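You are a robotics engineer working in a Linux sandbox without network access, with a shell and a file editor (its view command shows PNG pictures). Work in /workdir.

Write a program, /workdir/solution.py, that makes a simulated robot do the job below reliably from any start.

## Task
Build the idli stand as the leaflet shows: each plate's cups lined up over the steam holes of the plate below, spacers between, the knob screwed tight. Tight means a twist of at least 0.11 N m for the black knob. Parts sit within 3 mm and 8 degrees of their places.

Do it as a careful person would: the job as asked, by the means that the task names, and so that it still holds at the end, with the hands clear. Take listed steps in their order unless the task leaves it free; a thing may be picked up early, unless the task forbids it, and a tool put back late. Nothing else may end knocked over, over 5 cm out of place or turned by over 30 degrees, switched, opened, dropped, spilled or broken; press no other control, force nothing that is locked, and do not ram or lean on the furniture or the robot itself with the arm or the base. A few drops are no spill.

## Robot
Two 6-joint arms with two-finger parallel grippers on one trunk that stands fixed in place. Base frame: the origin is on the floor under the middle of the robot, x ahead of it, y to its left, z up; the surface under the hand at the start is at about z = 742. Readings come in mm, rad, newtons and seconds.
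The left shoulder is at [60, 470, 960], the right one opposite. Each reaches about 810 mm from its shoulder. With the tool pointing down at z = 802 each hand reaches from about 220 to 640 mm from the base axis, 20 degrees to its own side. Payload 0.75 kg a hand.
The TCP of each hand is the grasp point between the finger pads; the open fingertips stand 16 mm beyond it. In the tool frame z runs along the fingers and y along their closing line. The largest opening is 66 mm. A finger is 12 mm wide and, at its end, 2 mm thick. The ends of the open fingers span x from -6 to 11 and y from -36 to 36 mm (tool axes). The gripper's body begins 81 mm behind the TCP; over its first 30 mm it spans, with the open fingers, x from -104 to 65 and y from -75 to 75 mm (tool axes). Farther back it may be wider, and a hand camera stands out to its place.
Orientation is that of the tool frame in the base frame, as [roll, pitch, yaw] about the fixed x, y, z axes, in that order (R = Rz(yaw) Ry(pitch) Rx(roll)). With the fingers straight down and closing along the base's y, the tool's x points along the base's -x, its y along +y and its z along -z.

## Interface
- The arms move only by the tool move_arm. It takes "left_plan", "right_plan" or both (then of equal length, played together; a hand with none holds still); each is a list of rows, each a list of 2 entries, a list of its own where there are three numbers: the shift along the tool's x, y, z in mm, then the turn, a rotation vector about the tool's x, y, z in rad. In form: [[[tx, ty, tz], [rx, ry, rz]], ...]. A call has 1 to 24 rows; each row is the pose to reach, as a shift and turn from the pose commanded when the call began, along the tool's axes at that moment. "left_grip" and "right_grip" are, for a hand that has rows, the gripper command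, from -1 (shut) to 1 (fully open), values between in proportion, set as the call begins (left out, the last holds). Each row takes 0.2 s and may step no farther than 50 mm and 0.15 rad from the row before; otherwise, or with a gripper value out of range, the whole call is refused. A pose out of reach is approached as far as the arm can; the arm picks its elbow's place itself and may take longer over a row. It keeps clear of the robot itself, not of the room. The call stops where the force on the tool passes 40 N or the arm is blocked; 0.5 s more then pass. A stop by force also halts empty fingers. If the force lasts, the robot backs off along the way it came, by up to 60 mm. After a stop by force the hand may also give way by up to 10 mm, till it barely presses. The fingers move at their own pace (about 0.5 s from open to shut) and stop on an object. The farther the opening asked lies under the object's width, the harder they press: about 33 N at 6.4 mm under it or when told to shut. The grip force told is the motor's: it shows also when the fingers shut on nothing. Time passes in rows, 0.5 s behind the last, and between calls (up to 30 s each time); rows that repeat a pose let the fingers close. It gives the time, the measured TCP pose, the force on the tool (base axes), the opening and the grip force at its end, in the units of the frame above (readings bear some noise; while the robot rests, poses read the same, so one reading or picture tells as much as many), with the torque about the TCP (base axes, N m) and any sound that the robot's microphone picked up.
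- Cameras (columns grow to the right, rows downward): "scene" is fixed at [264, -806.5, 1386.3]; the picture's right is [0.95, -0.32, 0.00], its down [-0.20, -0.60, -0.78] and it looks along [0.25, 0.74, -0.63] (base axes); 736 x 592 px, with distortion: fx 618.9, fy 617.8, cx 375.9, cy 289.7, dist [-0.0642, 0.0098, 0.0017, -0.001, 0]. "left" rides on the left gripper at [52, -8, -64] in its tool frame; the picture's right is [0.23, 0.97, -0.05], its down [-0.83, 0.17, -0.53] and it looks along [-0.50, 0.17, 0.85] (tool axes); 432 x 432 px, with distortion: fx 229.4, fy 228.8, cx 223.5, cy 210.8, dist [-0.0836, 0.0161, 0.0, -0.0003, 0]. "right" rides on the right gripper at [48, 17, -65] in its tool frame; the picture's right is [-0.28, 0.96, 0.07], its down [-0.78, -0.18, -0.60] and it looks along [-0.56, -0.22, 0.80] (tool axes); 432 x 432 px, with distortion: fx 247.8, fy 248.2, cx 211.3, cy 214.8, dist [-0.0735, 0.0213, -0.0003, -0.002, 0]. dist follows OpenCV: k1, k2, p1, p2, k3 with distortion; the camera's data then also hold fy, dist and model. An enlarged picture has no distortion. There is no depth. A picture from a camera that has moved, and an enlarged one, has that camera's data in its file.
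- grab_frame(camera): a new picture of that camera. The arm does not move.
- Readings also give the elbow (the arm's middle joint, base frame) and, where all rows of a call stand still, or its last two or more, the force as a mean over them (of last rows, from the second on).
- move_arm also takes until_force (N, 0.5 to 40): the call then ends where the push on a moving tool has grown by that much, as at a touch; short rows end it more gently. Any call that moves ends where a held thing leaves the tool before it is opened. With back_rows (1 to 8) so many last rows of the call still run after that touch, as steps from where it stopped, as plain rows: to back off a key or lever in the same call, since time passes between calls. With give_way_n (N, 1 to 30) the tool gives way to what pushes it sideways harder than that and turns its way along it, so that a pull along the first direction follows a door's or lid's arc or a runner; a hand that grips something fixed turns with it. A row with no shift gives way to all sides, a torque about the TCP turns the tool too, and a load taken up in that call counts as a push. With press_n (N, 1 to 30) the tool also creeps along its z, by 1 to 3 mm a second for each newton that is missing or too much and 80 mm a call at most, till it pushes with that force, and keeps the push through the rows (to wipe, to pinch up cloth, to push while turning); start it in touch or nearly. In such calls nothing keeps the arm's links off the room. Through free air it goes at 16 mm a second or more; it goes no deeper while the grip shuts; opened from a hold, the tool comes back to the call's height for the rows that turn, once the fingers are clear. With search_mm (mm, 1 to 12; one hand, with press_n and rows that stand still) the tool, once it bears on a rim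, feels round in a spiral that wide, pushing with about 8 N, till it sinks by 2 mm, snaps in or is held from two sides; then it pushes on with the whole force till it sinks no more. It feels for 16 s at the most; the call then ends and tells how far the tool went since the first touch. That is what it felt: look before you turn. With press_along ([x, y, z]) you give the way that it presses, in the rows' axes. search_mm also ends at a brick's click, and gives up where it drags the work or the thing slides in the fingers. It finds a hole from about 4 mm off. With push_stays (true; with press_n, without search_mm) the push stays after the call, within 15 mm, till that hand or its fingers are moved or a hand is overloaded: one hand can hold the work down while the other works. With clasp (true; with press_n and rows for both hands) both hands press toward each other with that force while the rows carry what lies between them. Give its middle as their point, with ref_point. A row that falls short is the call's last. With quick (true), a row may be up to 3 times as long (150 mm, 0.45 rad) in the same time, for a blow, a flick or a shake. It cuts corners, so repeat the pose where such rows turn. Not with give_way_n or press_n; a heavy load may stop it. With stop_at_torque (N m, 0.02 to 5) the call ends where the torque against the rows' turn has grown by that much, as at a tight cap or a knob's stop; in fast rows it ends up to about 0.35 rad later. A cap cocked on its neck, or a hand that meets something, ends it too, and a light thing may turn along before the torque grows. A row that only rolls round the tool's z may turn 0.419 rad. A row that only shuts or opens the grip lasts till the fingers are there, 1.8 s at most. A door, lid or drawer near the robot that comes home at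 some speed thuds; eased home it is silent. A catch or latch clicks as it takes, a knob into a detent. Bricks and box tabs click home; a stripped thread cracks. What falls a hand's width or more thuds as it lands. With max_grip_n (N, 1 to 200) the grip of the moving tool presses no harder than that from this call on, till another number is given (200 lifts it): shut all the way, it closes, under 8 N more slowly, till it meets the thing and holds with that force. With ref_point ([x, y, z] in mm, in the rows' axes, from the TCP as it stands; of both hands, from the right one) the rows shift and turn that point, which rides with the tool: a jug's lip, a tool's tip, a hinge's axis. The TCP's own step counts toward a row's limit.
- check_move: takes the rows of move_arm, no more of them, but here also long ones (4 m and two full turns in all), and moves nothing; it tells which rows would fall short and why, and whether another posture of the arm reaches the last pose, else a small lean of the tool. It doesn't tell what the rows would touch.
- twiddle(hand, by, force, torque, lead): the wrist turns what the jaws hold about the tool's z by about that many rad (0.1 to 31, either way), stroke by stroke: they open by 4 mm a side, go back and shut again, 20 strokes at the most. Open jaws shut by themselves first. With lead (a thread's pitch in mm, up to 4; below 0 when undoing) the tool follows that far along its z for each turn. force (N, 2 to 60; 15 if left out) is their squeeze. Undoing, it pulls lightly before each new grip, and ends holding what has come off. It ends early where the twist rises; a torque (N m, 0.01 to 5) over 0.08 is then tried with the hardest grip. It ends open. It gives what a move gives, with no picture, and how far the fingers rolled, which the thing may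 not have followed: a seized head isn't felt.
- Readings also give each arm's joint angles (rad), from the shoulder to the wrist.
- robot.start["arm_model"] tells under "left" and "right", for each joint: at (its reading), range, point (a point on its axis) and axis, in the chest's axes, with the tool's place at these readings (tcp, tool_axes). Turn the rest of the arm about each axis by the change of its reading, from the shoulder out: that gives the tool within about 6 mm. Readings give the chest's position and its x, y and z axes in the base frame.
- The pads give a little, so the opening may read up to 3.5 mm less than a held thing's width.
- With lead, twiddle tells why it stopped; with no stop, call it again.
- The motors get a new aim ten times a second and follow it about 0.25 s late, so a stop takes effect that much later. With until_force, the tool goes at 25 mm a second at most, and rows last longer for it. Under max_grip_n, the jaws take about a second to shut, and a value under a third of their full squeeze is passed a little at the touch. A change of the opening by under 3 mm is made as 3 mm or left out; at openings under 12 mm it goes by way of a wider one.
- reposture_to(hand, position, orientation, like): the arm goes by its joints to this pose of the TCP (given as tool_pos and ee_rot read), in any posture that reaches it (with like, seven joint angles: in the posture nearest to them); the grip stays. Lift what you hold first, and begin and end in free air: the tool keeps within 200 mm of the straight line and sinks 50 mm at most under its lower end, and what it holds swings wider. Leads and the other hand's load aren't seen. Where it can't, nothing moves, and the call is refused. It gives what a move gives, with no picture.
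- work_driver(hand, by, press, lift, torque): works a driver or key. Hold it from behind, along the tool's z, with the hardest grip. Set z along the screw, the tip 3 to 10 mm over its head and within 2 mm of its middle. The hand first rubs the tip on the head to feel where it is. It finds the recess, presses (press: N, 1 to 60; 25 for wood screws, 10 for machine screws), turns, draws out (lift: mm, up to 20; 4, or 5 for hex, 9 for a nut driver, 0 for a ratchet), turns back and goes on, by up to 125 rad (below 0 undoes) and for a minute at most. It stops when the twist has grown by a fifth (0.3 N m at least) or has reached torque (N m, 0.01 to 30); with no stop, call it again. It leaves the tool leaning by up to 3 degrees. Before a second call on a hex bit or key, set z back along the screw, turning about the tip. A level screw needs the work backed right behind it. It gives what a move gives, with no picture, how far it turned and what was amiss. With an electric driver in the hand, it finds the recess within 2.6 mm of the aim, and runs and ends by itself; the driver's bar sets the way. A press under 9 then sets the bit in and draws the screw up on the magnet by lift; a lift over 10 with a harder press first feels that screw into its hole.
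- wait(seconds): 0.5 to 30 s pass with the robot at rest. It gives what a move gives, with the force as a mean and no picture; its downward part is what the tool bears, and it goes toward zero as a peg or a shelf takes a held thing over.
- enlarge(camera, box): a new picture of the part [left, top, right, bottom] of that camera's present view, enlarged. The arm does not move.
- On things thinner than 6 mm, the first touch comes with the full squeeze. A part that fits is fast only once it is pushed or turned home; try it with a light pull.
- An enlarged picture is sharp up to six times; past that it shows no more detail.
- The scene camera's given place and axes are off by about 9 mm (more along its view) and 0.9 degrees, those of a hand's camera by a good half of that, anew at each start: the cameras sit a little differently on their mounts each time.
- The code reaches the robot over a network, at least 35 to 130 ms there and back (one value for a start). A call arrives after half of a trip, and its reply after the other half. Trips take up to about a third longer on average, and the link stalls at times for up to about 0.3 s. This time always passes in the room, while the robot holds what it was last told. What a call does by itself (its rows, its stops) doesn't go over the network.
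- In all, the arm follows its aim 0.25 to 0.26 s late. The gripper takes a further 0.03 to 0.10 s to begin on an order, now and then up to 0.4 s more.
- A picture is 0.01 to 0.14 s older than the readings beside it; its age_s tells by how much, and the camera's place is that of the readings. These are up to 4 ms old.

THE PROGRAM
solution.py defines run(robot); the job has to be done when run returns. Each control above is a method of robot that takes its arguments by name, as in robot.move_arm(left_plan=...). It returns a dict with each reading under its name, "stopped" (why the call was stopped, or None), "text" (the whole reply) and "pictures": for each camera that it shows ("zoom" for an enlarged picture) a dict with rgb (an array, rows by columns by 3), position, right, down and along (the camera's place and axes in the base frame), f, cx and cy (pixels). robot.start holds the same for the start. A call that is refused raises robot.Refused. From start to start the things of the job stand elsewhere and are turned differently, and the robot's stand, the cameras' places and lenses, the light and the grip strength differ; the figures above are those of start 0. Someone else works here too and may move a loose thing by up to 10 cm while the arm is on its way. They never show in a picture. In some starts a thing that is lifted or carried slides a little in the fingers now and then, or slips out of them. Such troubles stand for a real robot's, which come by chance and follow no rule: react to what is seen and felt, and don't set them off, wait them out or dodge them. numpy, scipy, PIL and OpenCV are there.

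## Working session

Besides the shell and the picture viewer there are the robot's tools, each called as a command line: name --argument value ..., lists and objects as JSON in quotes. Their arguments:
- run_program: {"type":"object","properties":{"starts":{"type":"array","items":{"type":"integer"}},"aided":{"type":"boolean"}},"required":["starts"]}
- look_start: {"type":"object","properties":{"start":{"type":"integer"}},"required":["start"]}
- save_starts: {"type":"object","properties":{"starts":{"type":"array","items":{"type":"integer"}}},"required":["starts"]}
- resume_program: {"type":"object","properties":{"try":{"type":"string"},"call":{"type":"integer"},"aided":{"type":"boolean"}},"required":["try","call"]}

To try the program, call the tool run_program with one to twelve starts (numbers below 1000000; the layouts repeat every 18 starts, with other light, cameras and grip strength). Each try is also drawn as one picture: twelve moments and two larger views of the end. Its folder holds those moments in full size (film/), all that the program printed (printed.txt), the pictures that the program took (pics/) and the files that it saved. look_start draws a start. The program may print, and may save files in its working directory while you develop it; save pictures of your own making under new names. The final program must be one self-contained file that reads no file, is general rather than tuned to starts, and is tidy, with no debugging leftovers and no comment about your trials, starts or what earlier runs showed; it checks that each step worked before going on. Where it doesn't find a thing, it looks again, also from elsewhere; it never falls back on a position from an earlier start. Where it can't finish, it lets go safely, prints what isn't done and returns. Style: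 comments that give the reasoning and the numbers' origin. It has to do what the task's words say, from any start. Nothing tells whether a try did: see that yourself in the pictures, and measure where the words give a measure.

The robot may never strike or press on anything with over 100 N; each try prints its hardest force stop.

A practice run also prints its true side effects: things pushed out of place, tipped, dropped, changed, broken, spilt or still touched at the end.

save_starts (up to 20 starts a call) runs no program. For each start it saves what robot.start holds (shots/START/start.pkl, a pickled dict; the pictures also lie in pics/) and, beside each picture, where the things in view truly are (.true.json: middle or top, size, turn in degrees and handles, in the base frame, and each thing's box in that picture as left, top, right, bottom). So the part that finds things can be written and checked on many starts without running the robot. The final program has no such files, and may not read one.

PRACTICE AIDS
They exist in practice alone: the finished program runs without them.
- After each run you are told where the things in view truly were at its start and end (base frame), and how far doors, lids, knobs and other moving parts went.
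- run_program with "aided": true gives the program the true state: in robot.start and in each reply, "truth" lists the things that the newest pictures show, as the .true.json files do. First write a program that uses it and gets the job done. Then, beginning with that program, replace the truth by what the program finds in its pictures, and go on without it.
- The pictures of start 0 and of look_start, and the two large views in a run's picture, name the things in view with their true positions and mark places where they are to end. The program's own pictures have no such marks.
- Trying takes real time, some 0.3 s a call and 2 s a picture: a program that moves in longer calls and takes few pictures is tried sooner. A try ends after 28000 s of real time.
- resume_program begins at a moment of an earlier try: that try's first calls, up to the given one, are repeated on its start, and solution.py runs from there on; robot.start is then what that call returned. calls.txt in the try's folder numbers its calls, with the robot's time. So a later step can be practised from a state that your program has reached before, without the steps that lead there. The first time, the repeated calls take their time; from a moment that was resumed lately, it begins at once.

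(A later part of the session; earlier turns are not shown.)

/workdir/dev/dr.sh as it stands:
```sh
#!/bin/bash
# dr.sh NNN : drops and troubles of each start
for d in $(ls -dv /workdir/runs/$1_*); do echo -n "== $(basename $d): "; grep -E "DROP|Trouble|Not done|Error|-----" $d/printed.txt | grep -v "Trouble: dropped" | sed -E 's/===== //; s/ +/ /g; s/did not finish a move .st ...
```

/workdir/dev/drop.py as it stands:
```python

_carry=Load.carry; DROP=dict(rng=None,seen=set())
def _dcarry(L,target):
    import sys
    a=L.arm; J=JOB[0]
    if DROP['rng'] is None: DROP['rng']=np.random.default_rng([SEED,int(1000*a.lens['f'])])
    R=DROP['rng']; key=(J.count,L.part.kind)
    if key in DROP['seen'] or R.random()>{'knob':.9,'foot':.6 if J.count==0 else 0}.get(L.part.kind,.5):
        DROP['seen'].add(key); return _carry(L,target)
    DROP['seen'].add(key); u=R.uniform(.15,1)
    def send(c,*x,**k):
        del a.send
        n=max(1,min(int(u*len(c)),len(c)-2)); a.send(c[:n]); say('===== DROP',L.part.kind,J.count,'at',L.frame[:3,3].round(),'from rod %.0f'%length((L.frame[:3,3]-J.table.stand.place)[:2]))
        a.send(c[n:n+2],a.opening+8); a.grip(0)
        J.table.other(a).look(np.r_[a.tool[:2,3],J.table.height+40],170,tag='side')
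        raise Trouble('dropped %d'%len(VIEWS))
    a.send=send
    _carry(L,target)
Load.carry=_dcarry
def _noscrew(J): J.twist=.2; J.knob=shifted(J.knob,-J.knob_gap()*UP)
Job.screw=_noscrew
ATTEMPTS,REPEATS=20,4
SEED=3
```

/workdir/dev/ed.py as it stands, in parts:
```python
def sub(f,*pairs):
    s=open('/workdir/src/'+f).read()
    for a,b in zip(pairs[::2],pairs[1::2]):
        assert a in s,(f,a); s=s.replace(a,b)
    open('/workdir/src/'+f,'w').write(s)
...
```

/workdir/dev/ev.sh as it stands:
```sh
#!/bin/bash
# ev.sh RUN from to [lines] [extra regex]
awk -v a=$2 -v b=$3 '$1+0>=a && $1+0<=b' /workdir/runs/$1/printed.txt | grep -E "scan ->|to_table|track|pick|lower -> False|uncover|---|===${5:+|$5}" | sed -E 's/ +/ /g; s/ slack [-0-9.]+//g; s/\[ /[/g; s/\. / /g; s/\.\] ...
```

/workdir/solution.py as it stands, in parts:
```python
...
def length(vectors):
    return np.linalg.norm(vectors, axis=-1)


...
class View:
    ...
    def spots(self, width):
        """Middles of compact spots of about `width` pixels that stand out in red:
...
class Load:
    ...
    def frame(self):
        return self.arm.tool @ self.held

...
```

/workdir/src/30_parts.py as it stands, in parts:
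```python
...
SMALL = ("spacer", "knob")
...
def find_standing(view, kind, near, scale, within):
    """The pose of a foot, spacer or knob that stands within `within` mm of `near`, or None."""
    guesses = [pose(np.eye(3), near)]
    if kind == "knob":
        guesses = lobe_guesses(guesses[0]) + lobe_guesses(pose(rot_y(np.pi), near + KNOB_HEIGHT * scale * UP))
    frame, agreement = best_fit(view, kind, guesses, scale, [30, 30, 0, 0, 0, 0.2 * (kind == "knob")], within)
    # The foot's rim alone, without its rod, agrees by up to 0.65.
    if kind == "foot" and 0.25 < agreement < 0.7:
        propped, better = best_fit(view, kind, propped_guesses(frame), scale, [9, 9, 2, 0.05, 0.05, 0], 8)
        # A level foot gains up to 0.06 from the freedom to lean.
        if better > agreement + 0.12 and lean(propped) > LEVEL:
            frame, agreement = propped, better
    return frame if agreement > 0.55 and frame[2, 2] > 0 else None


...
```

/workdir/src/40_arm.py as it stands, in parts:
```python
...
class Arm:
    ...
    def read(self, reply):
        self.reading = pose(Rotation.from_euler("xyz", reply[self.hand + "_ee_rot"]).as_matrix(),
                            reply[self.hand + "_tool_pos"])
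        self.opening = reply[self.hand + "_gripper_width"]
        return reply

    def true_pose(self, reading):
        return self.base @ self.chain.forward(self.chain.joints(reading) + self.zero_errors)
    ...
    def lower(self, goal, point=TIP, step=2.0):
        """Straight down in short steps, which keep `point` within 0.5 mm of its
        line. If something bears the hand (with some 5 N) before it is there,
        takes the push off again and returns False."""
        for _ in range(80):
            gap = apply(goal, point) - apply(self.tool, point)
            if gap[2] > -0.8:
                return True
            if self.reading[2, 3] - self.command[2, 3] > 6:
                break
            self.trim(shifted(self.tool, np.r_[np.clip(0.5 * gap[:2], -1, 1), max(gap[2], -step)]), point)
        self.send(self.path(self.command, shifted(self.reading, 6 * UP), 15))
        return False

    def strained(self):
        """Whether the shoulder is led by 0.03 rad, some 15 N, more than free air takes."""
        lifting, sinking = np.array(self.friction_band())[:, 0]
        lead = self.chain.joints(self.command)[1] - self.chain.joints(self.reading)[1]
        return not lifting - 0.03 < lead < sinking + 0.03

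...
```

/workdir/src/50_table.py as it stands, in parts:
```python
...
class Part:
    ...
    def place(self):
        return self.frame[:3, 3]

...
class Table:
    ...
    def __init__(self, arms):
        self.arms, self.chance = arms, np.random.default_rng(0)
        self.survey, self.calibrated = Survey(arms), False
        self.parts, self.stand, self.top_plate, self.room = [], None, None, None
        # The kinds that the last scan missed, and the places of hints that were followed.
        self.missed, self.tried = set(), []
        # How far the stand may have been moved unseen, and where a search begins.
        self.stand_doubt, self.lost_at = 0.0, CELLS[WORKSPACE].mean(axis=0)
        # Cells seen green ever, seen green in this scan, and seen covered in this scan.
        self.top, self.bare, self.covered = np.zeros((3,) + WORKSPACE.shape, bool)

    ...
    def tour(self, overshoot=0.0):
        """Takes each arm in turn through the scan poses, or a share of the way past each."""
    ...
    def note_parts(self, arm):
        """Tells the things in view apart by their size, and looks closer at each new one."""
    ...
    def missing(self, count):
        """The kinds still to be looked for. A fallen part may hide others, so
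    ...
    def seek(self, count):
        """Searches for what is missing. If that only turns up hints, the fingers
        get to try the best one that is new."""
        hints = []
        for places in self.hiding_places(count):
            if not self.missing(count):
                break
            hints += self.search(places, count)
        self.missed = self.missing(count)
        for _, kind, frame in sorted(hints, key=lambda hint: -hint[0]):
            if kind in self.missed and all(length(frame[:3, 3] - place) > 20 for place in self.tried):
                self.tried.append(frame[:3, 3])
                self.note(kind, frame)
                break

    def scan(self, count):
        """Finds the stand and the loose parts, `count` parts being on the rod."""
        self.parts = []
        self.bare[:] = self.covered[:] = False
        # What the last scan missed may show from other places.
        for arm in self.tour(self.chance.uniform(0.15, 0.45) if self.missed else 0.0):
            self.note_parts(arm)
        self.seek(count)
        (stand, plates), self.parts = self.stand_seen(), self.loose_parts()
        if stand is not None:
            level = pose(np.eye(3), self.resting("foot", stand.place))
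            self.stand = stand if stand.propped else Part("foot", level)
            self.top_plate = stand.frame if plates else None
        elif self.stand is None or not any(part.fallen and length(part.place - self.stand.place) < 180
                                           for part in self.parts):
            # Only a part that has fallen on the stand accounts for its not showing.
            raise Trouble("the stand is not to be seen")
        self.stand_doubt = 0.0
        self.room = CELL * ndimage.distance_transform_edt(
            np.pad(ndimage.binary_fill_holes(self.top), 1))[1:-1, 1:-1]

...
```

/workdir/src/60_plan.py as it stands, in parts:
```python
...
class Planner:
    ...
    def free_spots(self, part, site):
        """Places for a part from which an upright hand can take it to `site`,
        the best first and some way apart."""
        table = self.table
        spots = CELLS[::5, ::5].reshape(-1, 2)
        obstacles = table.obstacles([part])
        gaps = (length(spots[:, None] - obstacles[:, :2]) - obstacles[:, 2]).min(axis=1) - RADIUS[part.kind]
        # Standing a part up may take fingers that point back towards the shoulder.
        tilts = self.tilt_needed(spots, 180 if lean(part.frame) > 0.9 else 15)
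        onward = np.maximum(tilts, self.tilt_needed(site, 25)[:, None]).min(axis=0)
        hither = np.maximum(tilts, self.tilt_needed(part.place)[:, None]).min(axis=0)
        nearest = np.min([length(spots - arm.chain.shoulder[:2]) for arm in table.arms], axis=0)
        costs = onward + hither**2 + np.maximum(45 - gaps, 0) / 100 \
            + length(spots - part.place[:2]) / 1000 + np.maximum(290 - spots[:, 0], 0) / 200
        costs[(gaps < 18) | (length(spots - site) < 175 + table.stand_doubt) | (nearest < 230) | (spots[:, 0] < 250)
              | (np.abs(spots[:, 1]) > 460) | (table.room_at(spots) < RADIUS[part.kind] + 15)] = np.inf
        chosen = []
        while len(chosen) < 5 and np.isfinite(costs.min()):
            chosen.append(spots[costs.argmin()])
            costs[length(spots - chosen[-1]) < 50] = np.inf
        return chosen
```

View /tmp/a.png

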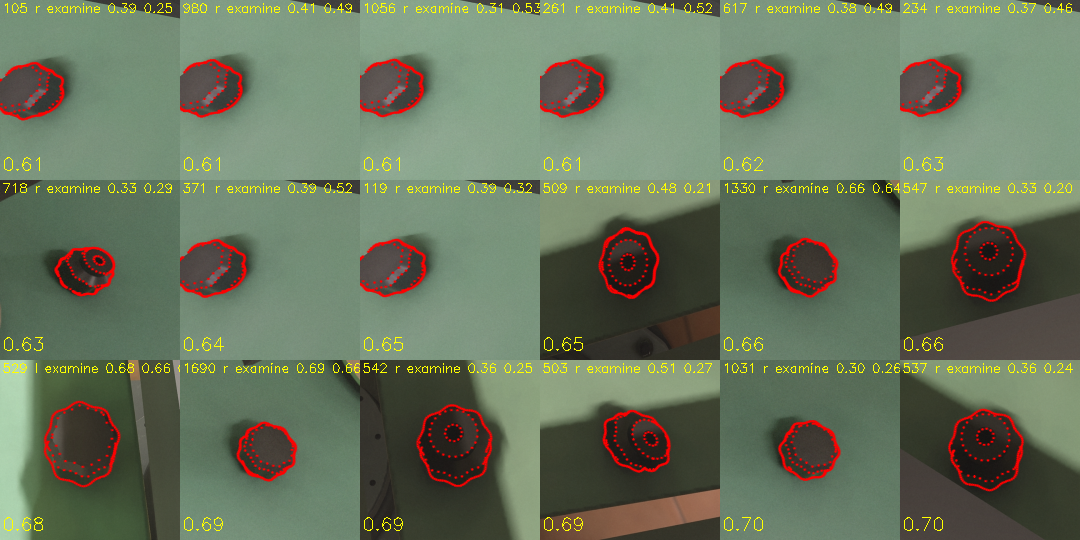

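```bash
cd /workdir/dev && cat > e_.py <<'E'
from ed import *
sub('30_parts.py','''    return frame if agreement > 0.55 and frame[2, 2] > 0 else None
''','''    # From some sides a toppled knob agrees with a standing one by 0.6.
    return frame if agreement > (0.65 if kind == "knob" else 0.55) and frame[2, 2] > 0 else None
''')
sub('40_arm.py','''        self.opening = reply[self.hand + "_gripper_width"]
''','''        self.opening = reply[self.hand + "_gripper_width"]
        # In free air the upward force reads 6 N at most.
        self.pressing = reply[self.hand + "_ft_force"][2] > 20
''','''self.command[2, 3] > 6:''','''self.command[2, 3] > 6 or self.pressing:''',
'''        """Whether the shoulder is led by 0.03 rad, some 15 N, more than free air takes."""''',
'''        """Whether the hand presses, or the shoulder is led by 0.03 rad (15 N) more than free air takes."""''',
'''        return not lifting - 0.03''','''        return self.pressing or not lifting - 0.03''')
sub('50_table.py','''        # The kinds that the last scan missed, and the places of hints that were followed.
        self.missed, self.tried = set(), []
''','''        # How far the next scan goes past its poses, and the places of hints that were followed.
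        self.overshoot, self.tried = 0.0, []
''','''        self.missed = self.missing(count)
''','','''if kind in self.missed and all(''','''if kind in self.missing(count) and all(''',
'''        # What the last scan missed may show from other places.
        for arm in self.tour(self.chance.uniform(0.15, 0.45) if self.missed else 0.0):
            self.note_parts(arm)
''','''        for arm in self.tour(self.overshoot):
            self.note_parts(arm)
        # What this scan misses or mistakes, the next may see from other places.
        self.overshoot = self.chance.uniform(0, 0.4)
''')
sub('60_plan.py','''        obstacles = table.obstacles([part])
        gaps = (length(spots[:, None]''','''        # A fallen plate or a propped foot may hide something, so it is taken right off its place.
        obstacles = table.obstacles([] if part.fallen and part.kind not in SMALL else [part])
        gaps = (length(spots[:, None]''')
E
python e_.py; cd ..; ./mk.sh; python dev/lint.py | grep -v shadows; cp solution.py cache/solution_045clean.py; sed -i 's/^SEED=3/SEED=4/' dev/drop.py; ./mk.sh dev/dbg.py dev/dbg2.py dev/drop.py
```

```text
2129 solution.py
unused global run
unused def run
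undefined attempt {'trouble'}
2282 solution.py
```

run_program --starts '[19,21,22,23,24,25,27,29]' --aided true

```text
start 19: the program ran to its end; ended at 3717 s after 3572 calls; force stops 0; side effects: none; picture: runs/045_start19/film.png
truly, at the start (base frame, mm): idli stand foot middle [556.0, -162.0, 817.0], turned -109.0 degrees; idli plate middle [554.0, 50.0, 759.0], turned -79.0 degrees; steel spacer middle [335.0, 21.0, 756.0], turned -54.0 degrees; idli plate middle [504.0, -367.0, 759.0], turned -19.0 degrees; steel spacer middle [285.0, -114.0, 756.0], turned -52.0 degrees; idli plate middle [415.0, 170.0, 759.0], turned 7.0 degrees; steel spacer middle [372.0, -342.0, 756.0], turned -81.0 degrees; idli plate middle [307.0, -450.0, 759.0], turned -76.0 degrees; black knob middle [319.0, -288.0, 762.0], turned 18.0 degrees
truly, at the end (base frame, mm): idli stand foot middle [464.0, -209.0, 817.0], turned -124.0 degrees; idli plate middle [464.0, -209.0, 831.0], turned 59.0 degrees; steel spacer middle [464.0, -209.0, 791.0], turned -172.0 degrees; idli plate middle [463.0, -209.0, 802.0], turned -2.0 degrees; steel spacer middle [463.0, -209.0, 820.0], turned -136.0 degrees; idli plate middle [464.0, -208.0, 773.0], turned -61.0 degrees; idli plate middle [464.0, -208.0, 860.0], turned -1.0 degrees; black knob middle [464.0, -209.0, 889.0], turned 8.0 degrees

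start 21: the program ran to its end; ended at 1885 s after 1570 calls; force stops 0; side effects: none; picture: runs/045_start21/film.png
truly, at the start (base frame, mm): idli stand foot middle [453.0, -14.0, 812.0], turned -97.0 degrees; idli plate middle [537.0, 146.0, 755.0], turned -86.0 degrees; steel spacer middle [311.0, -22.0, 753.0], turned -125.0 degrees; idli plate middle [545.0, -231.0, 755.0], turned -62.0 degrees; steel spacer middle [408.0, 62.0, 753.0], turned -108.0 degrees; idli plate middle [384.0, 205.0, 755.0], turned 17.0 degrees; steel spacer middle [305.0, -125.0, 753.0], turned -77.0 degrees; idli plate middle [349.0, -376.0, 755.0], turned -82.0 degrees; black knob middle [387.0, -173.0, 758.0], turned -56.0 degrees
truly, at the end (base frame, mm): idli stand foot middle [314.0, -8.0, 812.0], turned -91.0 degrees; idli plate middle [314.0, -7.0, 769.0], turned -119.0 degrees; steel spacer middle [314.0, -9.0, 815.0], turned -121.0 degrees; idli plate middle [314.0, -8.0, 826.0], turned 1.0 degrees; steel spacer middle [314.0, -8.0, 787.0], turned -101.0 degrees; idli plate middle [314.0, -8.0, 797.0], turned -59.0 degrees; steel spacer middle [314.0, -7.0, 844.0], turned 41.0 degrees; idli plate middle [313.0, -8.0, 854.0], turned -59.0 degrees; black knob middle [314.0, -8.0, 883.0], turned -51.0 degrees

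start 22: the program ran to its end; ended at 4920 s after 4321 calls; force stops 0; side effects: wr idli spacer1 on the floor; picture: runs/045_start22/film.png
truly, at the start (base frame, mm): idli stand foot middle [441.0, -75.0, 806.0], turned -90.0 degrees; idli plate middle [486.0, 115.0, 750.0], turned -106.0 degrees; steel spacer middle [349.0, 80.0, 747.0], turned -152.0 degrees; idli plate middle [451.0, -254.0, 750.0], turned -40.0 degrees; steel spacer middle [227.0, -8.0, 747.0], turned -55.0 degrees; idli plate middle [319.0, 258.0, 750.0], turned 12.0 degrees; steel spacer middle [327.0, -189.0, 747.0], turned 34.0 degrees; idli plate middle [351.0, -399.0, 750.0], turned -79.0 degrees; black knob middle [287.0, -113.0, 753.0], turned -78.0 degrees; leaflet middle [736.0, 87.0, 868.0], turned -76.0 degrees
truly, at the end (base frame, mm): idli stand foot middle [453.0, 125.0, 806.0], turned -70.0 degrees; idli plate middle [453.0, 124.0, 819.0], turned -9.0 degrees; steel spacer middle [142.0, 574.0, 8.0], turned 124.0 degrees; idli plate middle [453.0, 124.0, 763.0], turned -8.0 degrees; idli plate middle [453.0, 125.0, 791.0], turned 51.0 degrees; steel spacer middle [453.0, 125.0, 809.0], turned 28.0 degrees; idli plate middle [359.0, 454.0, 750.0], turned 100.0 degrees; black knob middle [287.0, -113.0, 753.0], turned -78.0 degrees

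start 23: the program ran to its end; ended at 1466 s after 1310 calls; force stops 5, the hardest at 40 N; side effects: none; picture: runs/045_start23/film.png
truly, at the start (base frame, mm): idli stand foot middle [474.0, 27.0, 802.0], turned -94.0 degrees; idli plate middle [548.0, 200.0, 747.0], turned -74.0 degrees; steel spacer middle [259.0, 151.0, 744.0], turned -46.0 degrees; idli plate middle [539.0, -175.0, 747.0], turned -33.0 degrees; steel spacer middle [392.0, 84.0, 744.0], turned -50.0 degrees; idli plate middle [363.0, 382.0, 747.0], turned -5.0 degrees; steel spacer middle [310.0, -133.0, 744.0], turned -50.0 degrees; idli plate middle [330.0, -271.0, 747.0], turned -83.0 degrees; black knob middle [331.0, 60.0, 750.0], turned 127.0 degrees
truly, at the end (base frame, mm): idli stand foot middle [404.0, -85.0, 802.0], turned -101.0 degrees; idli plate middle [548.0, 200.0, 747.0], turned -74.0 degrees; steel spacer middle [259.0, 151.0, 744.0], turned -46.0 degrees; idli plate middle [404.0, -85.0, 760.0], turned -114.0 degrees; steel spacer middle [394.0, 63.0, 745.0], turned -141.0 degrees; idli plate middle [363.0, 382.0, 747.0], turned -5.0 degrees; idli plate middle [404.0, -86.0, 788.0], turned -54.0 degrees; black knob middle [331.0, 60.0, 750.0], turned 127.0 degrees

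start 24: the program ran to its end; ended at 8131 s after 3738 calls; force stops 0; side effects: wr idli knob on the floor; picture: runs/045_start24/film.png
truly, at the start (base frame, mm): idli stand foot middle [364.0, -107.0, 801.0], turned -88.0 degrees; idli plate middle [504.0, 86.0, 747.0], turned -100.0 degrees; steel spacer middle [279.0, 26.0, 745.0], turned -68.0 degrees; idli plate middle [456.0, -269.0, 747.0], turned -46.0 degrees; steel spacer middle [389.0, 52.0, 745.0], turned -138.0 degrees; idli plate middle [307.0, 197.0, 747.0], turned 23.0 degrees; steel spacer middle [243.0, -158.0, 745.0], turned 83.0 degrees; idli plate middle [331.0, -397.0, 747.0], turned -78.0 degrees; black knob middle [241.0, -86.0, 750.0], turned -45.0 degrees; leaflet middle [739.0, -57.0, 866.0], turned -74.0 degrees
truly, at the end (base frame, mm): idli stand foot middle [363.0, -107.0, 801.0], turned -88.0 degrees; idli plate middle [513.0, -265.0, 747.0], turned -125.0 degrees; steel spacer middle [362.0, -107.0, 777.0], turned -85.0 degrees; idli plate middle [362.0, -107.0, 760.0], turned -28.0 degrees; steel spacer middle [389.0, 52.0, 745.0], turned -138.0 degrees; idli plate middle [307.0, 197.0, 747.0], turned 23.0 degrees; steel spacer middle [298.0, -266.0, 745.0], turned 127.0 degrees; idli plate middle [333.0, -399.0, 747.0], turned -75.0 degrees

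start 25: the program ran to its end; ended at 12744 s after 9137 calls; force stops 0; side effects: wr idli plate2 on the floor; wr idli spacer2 on the floor; picture: runs/045_start25/film.png
truly, at the start (base frame, mm): idli stand foot middle [519.0, -69.0, 805.0], turned -81.0 degrees; idli plate middle [548.0, 111.0, 749.0], turned -120.0 degrees; steel spacer middle [335.0, -5.0, 747.0], turned -98.0 degrees; idli plate middle [517.0, -274.0, 749.0], turned -41.0 degrees; steel spacer middle [398.0, -66.0, 747.0], turned -51.0 degrees; idli plate middle [389.0, 193.0, 749.0], turned -9.0 degrees; steel spacer middle [331.0, -126.0, 747.0], turned -139.0 degrees; idli plate middle [414.0, -442.0, 749.0], turned -95.0 degrees; black knob middle [362.0, -206.0, 752.0], turned -132.0 degrees
truly, at the end (base frame, mm): idli stand foot middle [443.0, 120.0, 805.0], turned -55.0 degrees; idli plate middle [482.0, 312.0, 749.0], turned -55.0 degrees; steel spacer middle [443.0, 119.0, 780.0], turned -26.0 degrees; idli plate middle [209.0, 125.0, 48.0], turned -71.0 degrees; steel spacer middle [536.0, 185.0, 7.0], turned -125.0 degrees; idli plate middle [442.0, 120.0, 763.0], turned -40.0 degrees; steel spacer middle [351.0, 272.0, 747.0], turned 17.0 degrees; idli plate middle [443.0, 119.0, 790.0], turned 20.0 degrees; black knob middle [-53.0, -217.0, 59.0], turned 170.0 degrees

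start 27: the program ran to its end; ended at 1414 s after 1396 calls; force stops 0; side effects: none; picture: runs/045_start27/film.png
truly, at the start (base frame, mm): idli stand foot middle [481.0, -43.0, 803.0], turned -109.0 degrees; idli plate middle [548.0, 136.0, 745.0], turned -69.0 degrees; steel spacer middle [315.0, 46.0, 743.0], turned -135.0 degrees; idli plate middle [542.0, -238.0, 745.0], turned -54.0 degrees; steel spacer middle [337.0, -93.0, 743.0], turned -156.0 degrees; idli plate middle [379.0, 219.0, 745.0], turned 6.0 degrees; steel spacer middle [320.0, -175.0, 743.0], turned -70.0 degrees; idli plate middle [399.0, -334.0, 745.0], turned -79.0 degrees; black knob middle [394.0, -127.0, 748.0], turned 140.0 degrees
truly, at the end (base frame, mm): idli stand foot middle [314.0, 25.0, 803.0], turned -95.0 degrees; idli plate middle [314.0, 25.0, 788.0], turned -75.0 degrees; steel spacer middle [314.0, 25.0, 835.0], turned -126.0 degrees; idli plate middle [314.0, 25.0, 817.0], turned -15.0 degrees; steel spacer middle [313.0, 24.0, 777.0], turned -138.0 degrees; idli plate middle [313.0, 25.0, 759.0], turned -15.0 degrees; steel spacer middle [313.0, 24.0, 806.0], turned -42.0 degrees; idli plate middle [314.0, 25.0, 845.0], turned -75.0 degrees; black knob middle [314.0, 25.0, 874.0], turned 83.0 degrees

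start 29: the program ran to its end; ended at 6023 s after 4055 calls; force stops 0; side effects: wr idli knob is still touched; picture: runs/045_start29/film.png
truly, at the start (base frame, mm): idli stand foot middle [425.0, -16.0, 796.0], turned -101.0 degrees; idli plate middle [465.0, 159.0, 740.0], turned -90.0 degrees; steel spacer middle [339.0, 145.0, 738.0], turned -43.0 degrees; idli plate middle [544.0, -228.0, 740.0], turned -27.0 degrees; steel spacer middle [227.0, -69.0, 738.0], turned -94.0 degrees; idli plate middle [307.0, 257.0, 740.0], turned 28.0 degrees; steel spacer middle [374.0, -178.0, 738.0], turned -68.0 degrees; idli plate middle [378.0, -345.0, 740.0], turned -50.0 degrees; black knob middle [318.0, -79.0, 743.0], turned 58.0 degrees; leaflet middle [767.0, -55.0, 857.0], turned -95.0 degrees
truly, at the end (base frame, mm): idli stand foot middle [414.0, 107.0, 796.0], turned -97.0 degrees; idli plate middle [423.0, 115.0, 836.0], turned 115.0 degrees; steel spacer middle [414.0, 107.0, 828.0], turned -87.0 degrees; idli plate middle [414.0, 107.0, 782.0], turned -118.0 degrees; idli plate middle [413.0, 107.0, 810.0], turned 62.0 degrees; steel spacer middle [413.0, 108.0, 772.0], turned -125.0 degrees; idli plate middle [414.0, 107.0, 754.0], turned -59.0 degrees; black knob middle [19.0, -104.0, 153.0], turned 173.0 degrees
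```

```bash
cd /workdir; dev/dr.sh 045 | cut -c1-170; grep -h DROP runs/045_start2[2459]/printed.txt | cut -c1-80
```

```text
== 045_start19:     70s/v60 Trouble: the stand cannot be made out where it was.
    155s/v119 foot0 r70; 304s/v186 plate0 r13; 
    376s/v243 Trouble: the hand does not get to a plate.
    642s/v386 spacer1 r32; 932s/v543 plate2 r128; 1188s/v679 spacer3 r53; 1477s/v830 plate4 r25; 1723s/v974 spacer5 r78; 
    2124s/v1180 Trouble: no spacer is to be seen.
    2705s/v1416 Trouble: no spacer is to be seen.
    3376s/v1658 knob7 r42; 
== 045_start21: 105s/v42 foot0 r65; 254s/v87 plate0 r121; 509s/v174 spacer1 r13; 799s/v276 plate2 r198; 1027s/v342 plate4 r253; 1177s/v396 spacer5 r86; 1493s/v507 knob7 r
== 045_start22: 139s/v65 spacer1 r13; 384s/v170 plate2 r183; 542s/v229 spacer3 r10; 
    1086s/v453 Trouble: no spacer is to be seen.
    1630s/v650 Trouble: no spacer is to be seen.
    2310s/v938 Trouble: no spacer is to be seen.
    2839s/v1150 Trouble: no spacer is to be seen.
    3235s/v1366 Trouble: the left arm  17 (left hand): the arm was blocked
    3925s/v1672 Trouble: no spacer is to be seen.
    4372s/v1857 Trouble: the hand does not get down the rod.
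    4914s/v2115 Trouble: no spacer is to be seen.
    4914s/v2115 Not done: still to go on the rod: spacer, plate, knob; the knob is not tight.
== 045_start23: 129s/v43 plate0 r47; 
    247s/v92 Trouble: a plate is not seen where it was.
    458s/v157 plate2 r140; 640s/v213 spacer3 r132; 
    736s/v248 Trouble: the left arm  5 (left hand): the force on the tool passed its limit at 40 N (the 
    840s/v285 Trouble: the left arm  6 (left hand): the force on the tool passed its limit at 40 N (the 
    949s/v323 Trouble: the left arm  5 (left hand): the force on the tool passed its limit at 40 N (the 
    1058s/v365 Trouble: the left arm  7 (left hand): the force on the tool passed its limit at 40 N (the 
    1168s/v403 Trouble: the left arm  7 (left hand): the force on the tool passed its limit at 40 N (the 
    1248s/v440 Trouble: no arm can move the spacer from where it is.
    1316s/v476 Trouble: no arm can move the spacer from where it is.
    1384s/v511 Trouble: no arm can move the spacer from where it is.
    1453s/v548 Trouble: no arm can move the spacer from where it is.
    1453s/v548 Not done: still to go on the rod: spacer, plate, spacer, plate, knob; the knob is not tigh
== 045_start24: 66s/v35 knob0 r155; 
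    732s/v288 Trouble: no arm can move the knob from where it is.
    1538s/v557 spacer1 r100; 
    2350s/v827 Trouble: no arm can move the knob from where it is.
    3013s/v1031 Trouble: no arm can move the knob from where it is.
    3761s/v1240 Trouble: the hand does not get to a knob.
    4584s/v1492 Trouble: a plate is not seen where it was.
    5312s/v1727 Trouble: no arm can move the knob from where it is.
    6119s/v1966 Trouble: no arm can move the knob from where it is.
    6953s/v2204 plate2 r126; 
    7456s/v2429 Trouble: no arm can move the knob from where it is.
    8097s/v2659 Trouble: no arm can move the knob from where it is.
    8097s/v2659 Not done: still to go on the rod: plate, spacer, plate, spacer, plate, knob; the knob is n
== 045_start25: 78s/v65 spacer0 r137; 168s/v139 foot0 r191; 
    319s/v208 Trouble: the left arm  4 (left hand): the held thing left the tool
    535s/v300 plate2 r52; 
    763s/v436 Trouble: a spacer is not seen where it was.
    914s/v506 plate4 r14; 
    1118s/v697 Trouble: the stand cannot be made out where it was.
    1374s/v953 Trouble: the stand cannot be made out where it was.
    1610s/v1096 spacer5 r112; 2107s/v1368 knob7 r111; 
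    2763s/v1620 Trouble: the left arm  2 (left hand): the held thing left the tool
    4092s/v1973 Trouble: no knob is to be seen.
    5025s/v2367 Trouble: the knob is not in the hand.
    6358s/v2847 Trouble: no knob is to be seen.
    7499s/v3217 Trouble: no knob is to be seen.
    8779s/v3699 Trouble: no knob is to be seen.
    9874s/v4056 Trouble: no knob is to be seen.
    10793s/v4433 Trouble: the knob is not in the hand.
    11859s/v4893 Trouble: the left arm  5 (left hand): the held thing left the tool
    12735s/v5302 Trouble: the left arm  14 (left hand): the held thing left the tool
    12735s/v5302 Not done: still to go on the rod: spacer, plate, spacer, plate, knob; the knob is not tigh
== 045_start27: 122s/v57 foot0 r155; 466s/v162 spacer3 r138; 615s/v228 plate4 r275; 774s/v293 spacer5 r60; 849s/v331 plate5 r191; 1257s/v496 knob7 r99; 
== 045_start29: 73s/v37 knob0 r154; 420s/v179 foot0 r34; 832s/v280 plate4 r103; 1001s/v343 knob4 r169; 
    1185s/v413 Trouble: a plate is not seen where it was.
    1412s/v493 Trouble: the right arm  5 (right hand): the held thing left the tool
    1558s/v545 spacer5 r84; 1744s/v600 plate6 r196; 
    2381s/v787 Trouble: the left arm  1 (left hand): the held thing left the tool
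    3295s/v961 Trouble: no knob is to be seen.
    3953s/v1144 Trouble: the left arm did not finish a move (out of reach).
    4732s/v1367 Trouble: the left arm  5 (left hand): the held thing left the tool
    5826s/v1674 Trouble: the left arm  2 (left hand): the held thing left the tool
    5880s/v1701 Trouble: the stand is not to be seen.
    5929s/v1732 Trouble: the stand is not to be seen.
    5975s/v1756 Trouble: the stand is not to be seen.
    6021s/v1780 Trouble: the stand is not to be seen.
    6021s/v1780 Not done: still to go on the rod: knob; the knob is not tight.
139s v65 ===== DROP spacer 1 at [424. -89. 905.] from rod 13
384s v170 ===== DROP plate 2 at [468. 100. 791.] from rod 183
542s v229 ===== DROP spacer 3 at [426. -75. 894.] from rod 10
66s v35 ===== DROP knob 0 at [ 277. -238.  785.] from rod 155
1538s v557 ===== DROP spacer 1 at [ 271. -150.  832.] from rod 100
6953s v2204 ===== DROP plate 2 at [485. -80. 796.] from rod 126
78s v65 ===== DROP spacer 0 at [ 387. -106.  776.] from rod 137
168s v139 ===== DROP foot 0 at [346.   9. 766.] from rod 191
535s v300 ===== DROP plate 2 at [378.  53. 903.] from rod 52
914s v506 ===== DROP plate 4 at [335.  21. 913.] from rod 14
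1610s v1096 ===== DROP spacer 5 at [325. -77. 856.] from rod 112
2107s v1368 ===== DROP knob 7 at [341. -77. 886.] from rod 111
73s v37 ===== DROP knob 0 at [ 309. -118.  759.] from rod 154
420s v179 ===== DROP foot 0 at [394. -26. 745.] from rod 34
832s v280 ===== DROP plate 4 at [384. -72. 888.] from rod 103
1001s v343 ===== DROP knob 4 at [ 296. -160.  761.] from rod 169
1558s v545 ===== DROP spacer 5 at [340. -75. 851.] from rod 84
1744s v600 ===== DROP plate 6 at [ 345. -188.  840.] from rod 196
```

```bash
cd /workdir && dev/ev.sh 045_start23 640 845 14; awk '$1>=728 && $1<=737' runs/045_start23/steps.txt | cut -c1-150; echo; dev/ev.sh 045_start25 2107 2765 20;  awk '$1>=2755 && $1<=2764' runs/045_start25/steps.txt | cut -c1-150; echo; dev/ev.sh 045_start29 2300 2385 8;  awk '$1>=2376 && $1<=2382' runs/045_start29/steps.txt | cut -c1-150; echo; awk '$1>=3222 && $1<=3236' runs/045_start22/steps.txt | cut -c1-150; awk '$1>=3945 && $1<=3954' runs/045_start29/steps.txt | cut -c1-150
```

```text
640s v213 = DROP spacer 3 at [386 66 787] from rod 132
643s v214 -----
709s v248 scan -> foot[407 -65 737] spacer[386 73 745]! kpps
709s v248 move = spacer[386 73 745]!
709s v248 to_table -> holds 7 best 0.00 spots 5 None
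709s v248 uncover [390.62 66.95 745.07]
709s v248 move = foot[407 -65 737]
709s v248 to_table -> holds 282 best 0.00 spots 1 left tilt 0.40 turn 0.00 -> [380 220 737] lean 0.00 tilt 0.40 turn -0.39
709s v248 pick left foot[407 -65 737] tilt 0.40 turn 0.00
736s v248 -----
738s v248 to_table -> holds 1 best 0.00 spots 1 left tilt 0.22 turn -0.03 -> [407 -65 737] lean 0.00 tilt 0.38 turn -0.05
748s v248 lower -> False gap [-1.77 -1.95 4.2 ] lag -4.6 tilt 0.38 turn -0.05 w 5.3
814s v285 scan -> foot[403 -70 737] spacer[386 73 745]! kpps
814s v285 move = spacer[386 73 745]!

728.4 l trim<lower 1 tip [405.9 -64.2 842.2] ax [ 11.2 -17.6] yaw 33.0 lead [  3  -9  -9   0 -12   2] F [-7.6, 12.2, 0.8] w 33.4  
729.3 l trim<lower 1 tip [406.7 -65.3 838.2] ax [ 11.2 -17.7] yaw 32.8 lead [  3 -13  -4   1 -13   0] F [-7.0, 10.7, 1.3] w 33.4  
730.1 l trim<lower 1 tip [408.9 -67.3 836.9] ax [ 11.6 -18.2] yaw 33.0 lead [  2 -10   2   0  -6   2] F [0.2, -1.4, 3.2] w 33.4  
730.8 l trim<lower 1 tip [408.1 -66.2 831.4] ax [ 11.6 -18.1] yaw 33.0 lead [  2 -10  -5   0   2   2] F [0.8, -1.7, 3.1] w 33.4  
731.6 l trim<lower 1 tip [407.3 -65.2 827.1] ax [ 11.6 -18.1] yaw 32.9 lead [  2  -8 -10   1   7  -1] F [1.6, -2.1, 3.0] w 33.4  
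733.2 l grip<pick 4 tip [406.8 -64.2 825.9] ax [ 11.4 -17.7] yaw 32.9 lead [  2 -11  -6  -1  -2   1] F [-7.5, 10.9, 0.5] w 5.3  
734.8 l rise<pick 5 tip [404.1 -59.3 830.2] ax [ 10.3 -16.3] yaw 32.7 lead [  1 -56 -18   1  -7  -4] F [0.9, -1.2, -10.7] w 5.3  
736.2 l go<carry 27 tip [393.2 -26.2 826.2] ax [  7.6 -12.1] yaw 32.3 lead [0 0 0 0 0 0] F [-6.3, 12.7, -2.4] w 5.3 stopped in row 5 (left hand): the 

2107s v1368 = DROP knob 7 at [341 -77 886] from rod 111
2110s v1369 -----
2699s v1615 scan -> foot[328 33 739] 
2734s v1618 add = knob
2734s v1618 uncover [328.02 33.39 738.74]
2734s v1618 move = foot[328 33 739]
2734s v1618 to_table -> holds 391 best 0.00 spots 1 left tilt 0.00 turn 0.00 -> [390 170 739] lean 0.00 tilt 0.00 turn -0.05
2734s v1618 pick left foot[328 33 739] tilt 0.00 turn 0.00
2763s v1620 -----

2756.0 l grip<pick 4 tip [327.3  34.4 854.6] ax [-0.   0.3] yaw 31.7 lead [-2 -7 -3 -3 -3  4] F [-4.1, 9.3, 1.2] w 13.6  
2757.6 l rise<pick 5 tip [326.2  36.2 868.8] ax [-0.3  0.6] yaw 31.4 lead [ -3 -38 -18  -2   6  -1] F [2.4, -3.6, -6.6] w 13.6  
2761.2 l go<carry 15 tip [388.3 172.8 882.5] ax [-1.3  1.3] yaw 45.8 lead [ -2 -31  -2   0   5   9] F [9.3, -9.2, -1.3] w 13.6  
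2762.6 l trim<settle 2 tip [388.2 172.5 873.2] ax [-0.5  0.7] yaw 44.8 lead [0 0 0 0 0 0] F [-0.8, 0.5, -0.3] w 0.0 stopped in row 2 (left hand): the 

2315s v777 pick right plate[358 -189 741] tilt 0.00 turn 0.17
2318s v778 track -> plate w 33.8 [0.86]
2328s v779 track -> plate w 13.7 [0.87]
2335s v780 track -> plate w 13.7 [0.76]
2347s v782 track -> plate w 13.7 [0.80]
2354s v785 add = knob
2354s v785 uncover [318.71 5.74 730.07]
2354s v785 move = foot[319 6 730]

2376.1 l trim<lower 1 tip [317.6   6.3 853.6] ax [-0.6  0.8] yaw 29.2 lead [ 1 -2 -8  2 -1  2] F [0.6, -1.1, 4.5] w 33.8  
2376.8 l trim<lower 1 tip [317.4   6.7 848.8] ax [-0.6  0.8] yaw 29.1 lead [  2  -1 -11   2   4   1] F [0.6, -1.6, 3.4] w 33.8  
2378.4 l grip<pick 4 tip [318.2   7.  848.3] ax [-0.6  0.8] yaw 29.1 lead [  0  -2 -11   2   5  -1] F [-0.7, -1.0, 4.3] w 4.6  
2380.0 l rise<pick 5 tip [317.8   8.7 865.9] ax [-0.5  0.9] yaw 29.1 lead [  0 -31 -30   1  16  -1] F [0.5, -0.7, -4.0] w 5.3  
2381.1 l go<carry 15 tip [317.4   9.9 872.3] ax [-0.9  1.5] yaw 29.1 lead [0 0 0 0 0 0] F [-0.3, 1.0, 0.0] w 0.0 stopped in row 1 (left hand): the hel

3230.8 r go<travel 39 tip [ 336.6 -395.9  997.9] ax [ 4.1 29.2] yaw 170.2 lead [  0  -3 -15   8   0  -3] F [-6.0, 1.2, -3.6] w 66.0  
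3234.7 l go<travel 29 tip [263.8 361.8 965.5] ax [31.5  0.1] yaw 91.5 lead [0 0 0 0 0 0] F [1.7, -4.1, 0.1] w 66.0 stopped in row 17 (left hand): the 
3945.3 l trim<settle 1 tip [313.9  15.9 859.8] ax [32.  -7.3] yaw 79.0 lead [  1 -35 -15   3   5  -2] F [0.5, -1.5, -6.7] w 13.7  
3946.1 l trim<settle 1 tip [314.4  17.6 866.3] ax [32.1 -6.7] yaw 79.6 lead [  0 -37 -15   1   0   4] F [0.9, -1.6, -6.2] w 13.7  
3946.8 l trim<settle 1 tip [314.1  16.6 874.2] ax [31.9 -6.9] yaw 79.3 lead [ -1 -38 -16   3   3   2] F [0.6, -0.9, -6.4] w 13.7  
3947.6 l trim<settle 1 tip [314.   17.2 883.3] ax [32. -7.] yaw 79.4 lead [ -2 -34 -19   3   5   3] F [0.8, -1.3, -7.1] w 13.7  
3952.6 l go<carry 39 tip [397.9 157.4 805.2] ax [ 24.3 -21.1] yaw 49.5 lead [0 0 0 0 0 0] F [0.0, -1.1, 2.7] w 13.7  
3954.0 l rise<put_back 4 tip [396.1 162.  828.7] ax [ 23.9 -20.8] yaw 49.7 lead [ -7 -29 -16  28  12 -28] F [-0.1, -1.0, -8.3] w 13.7  
```

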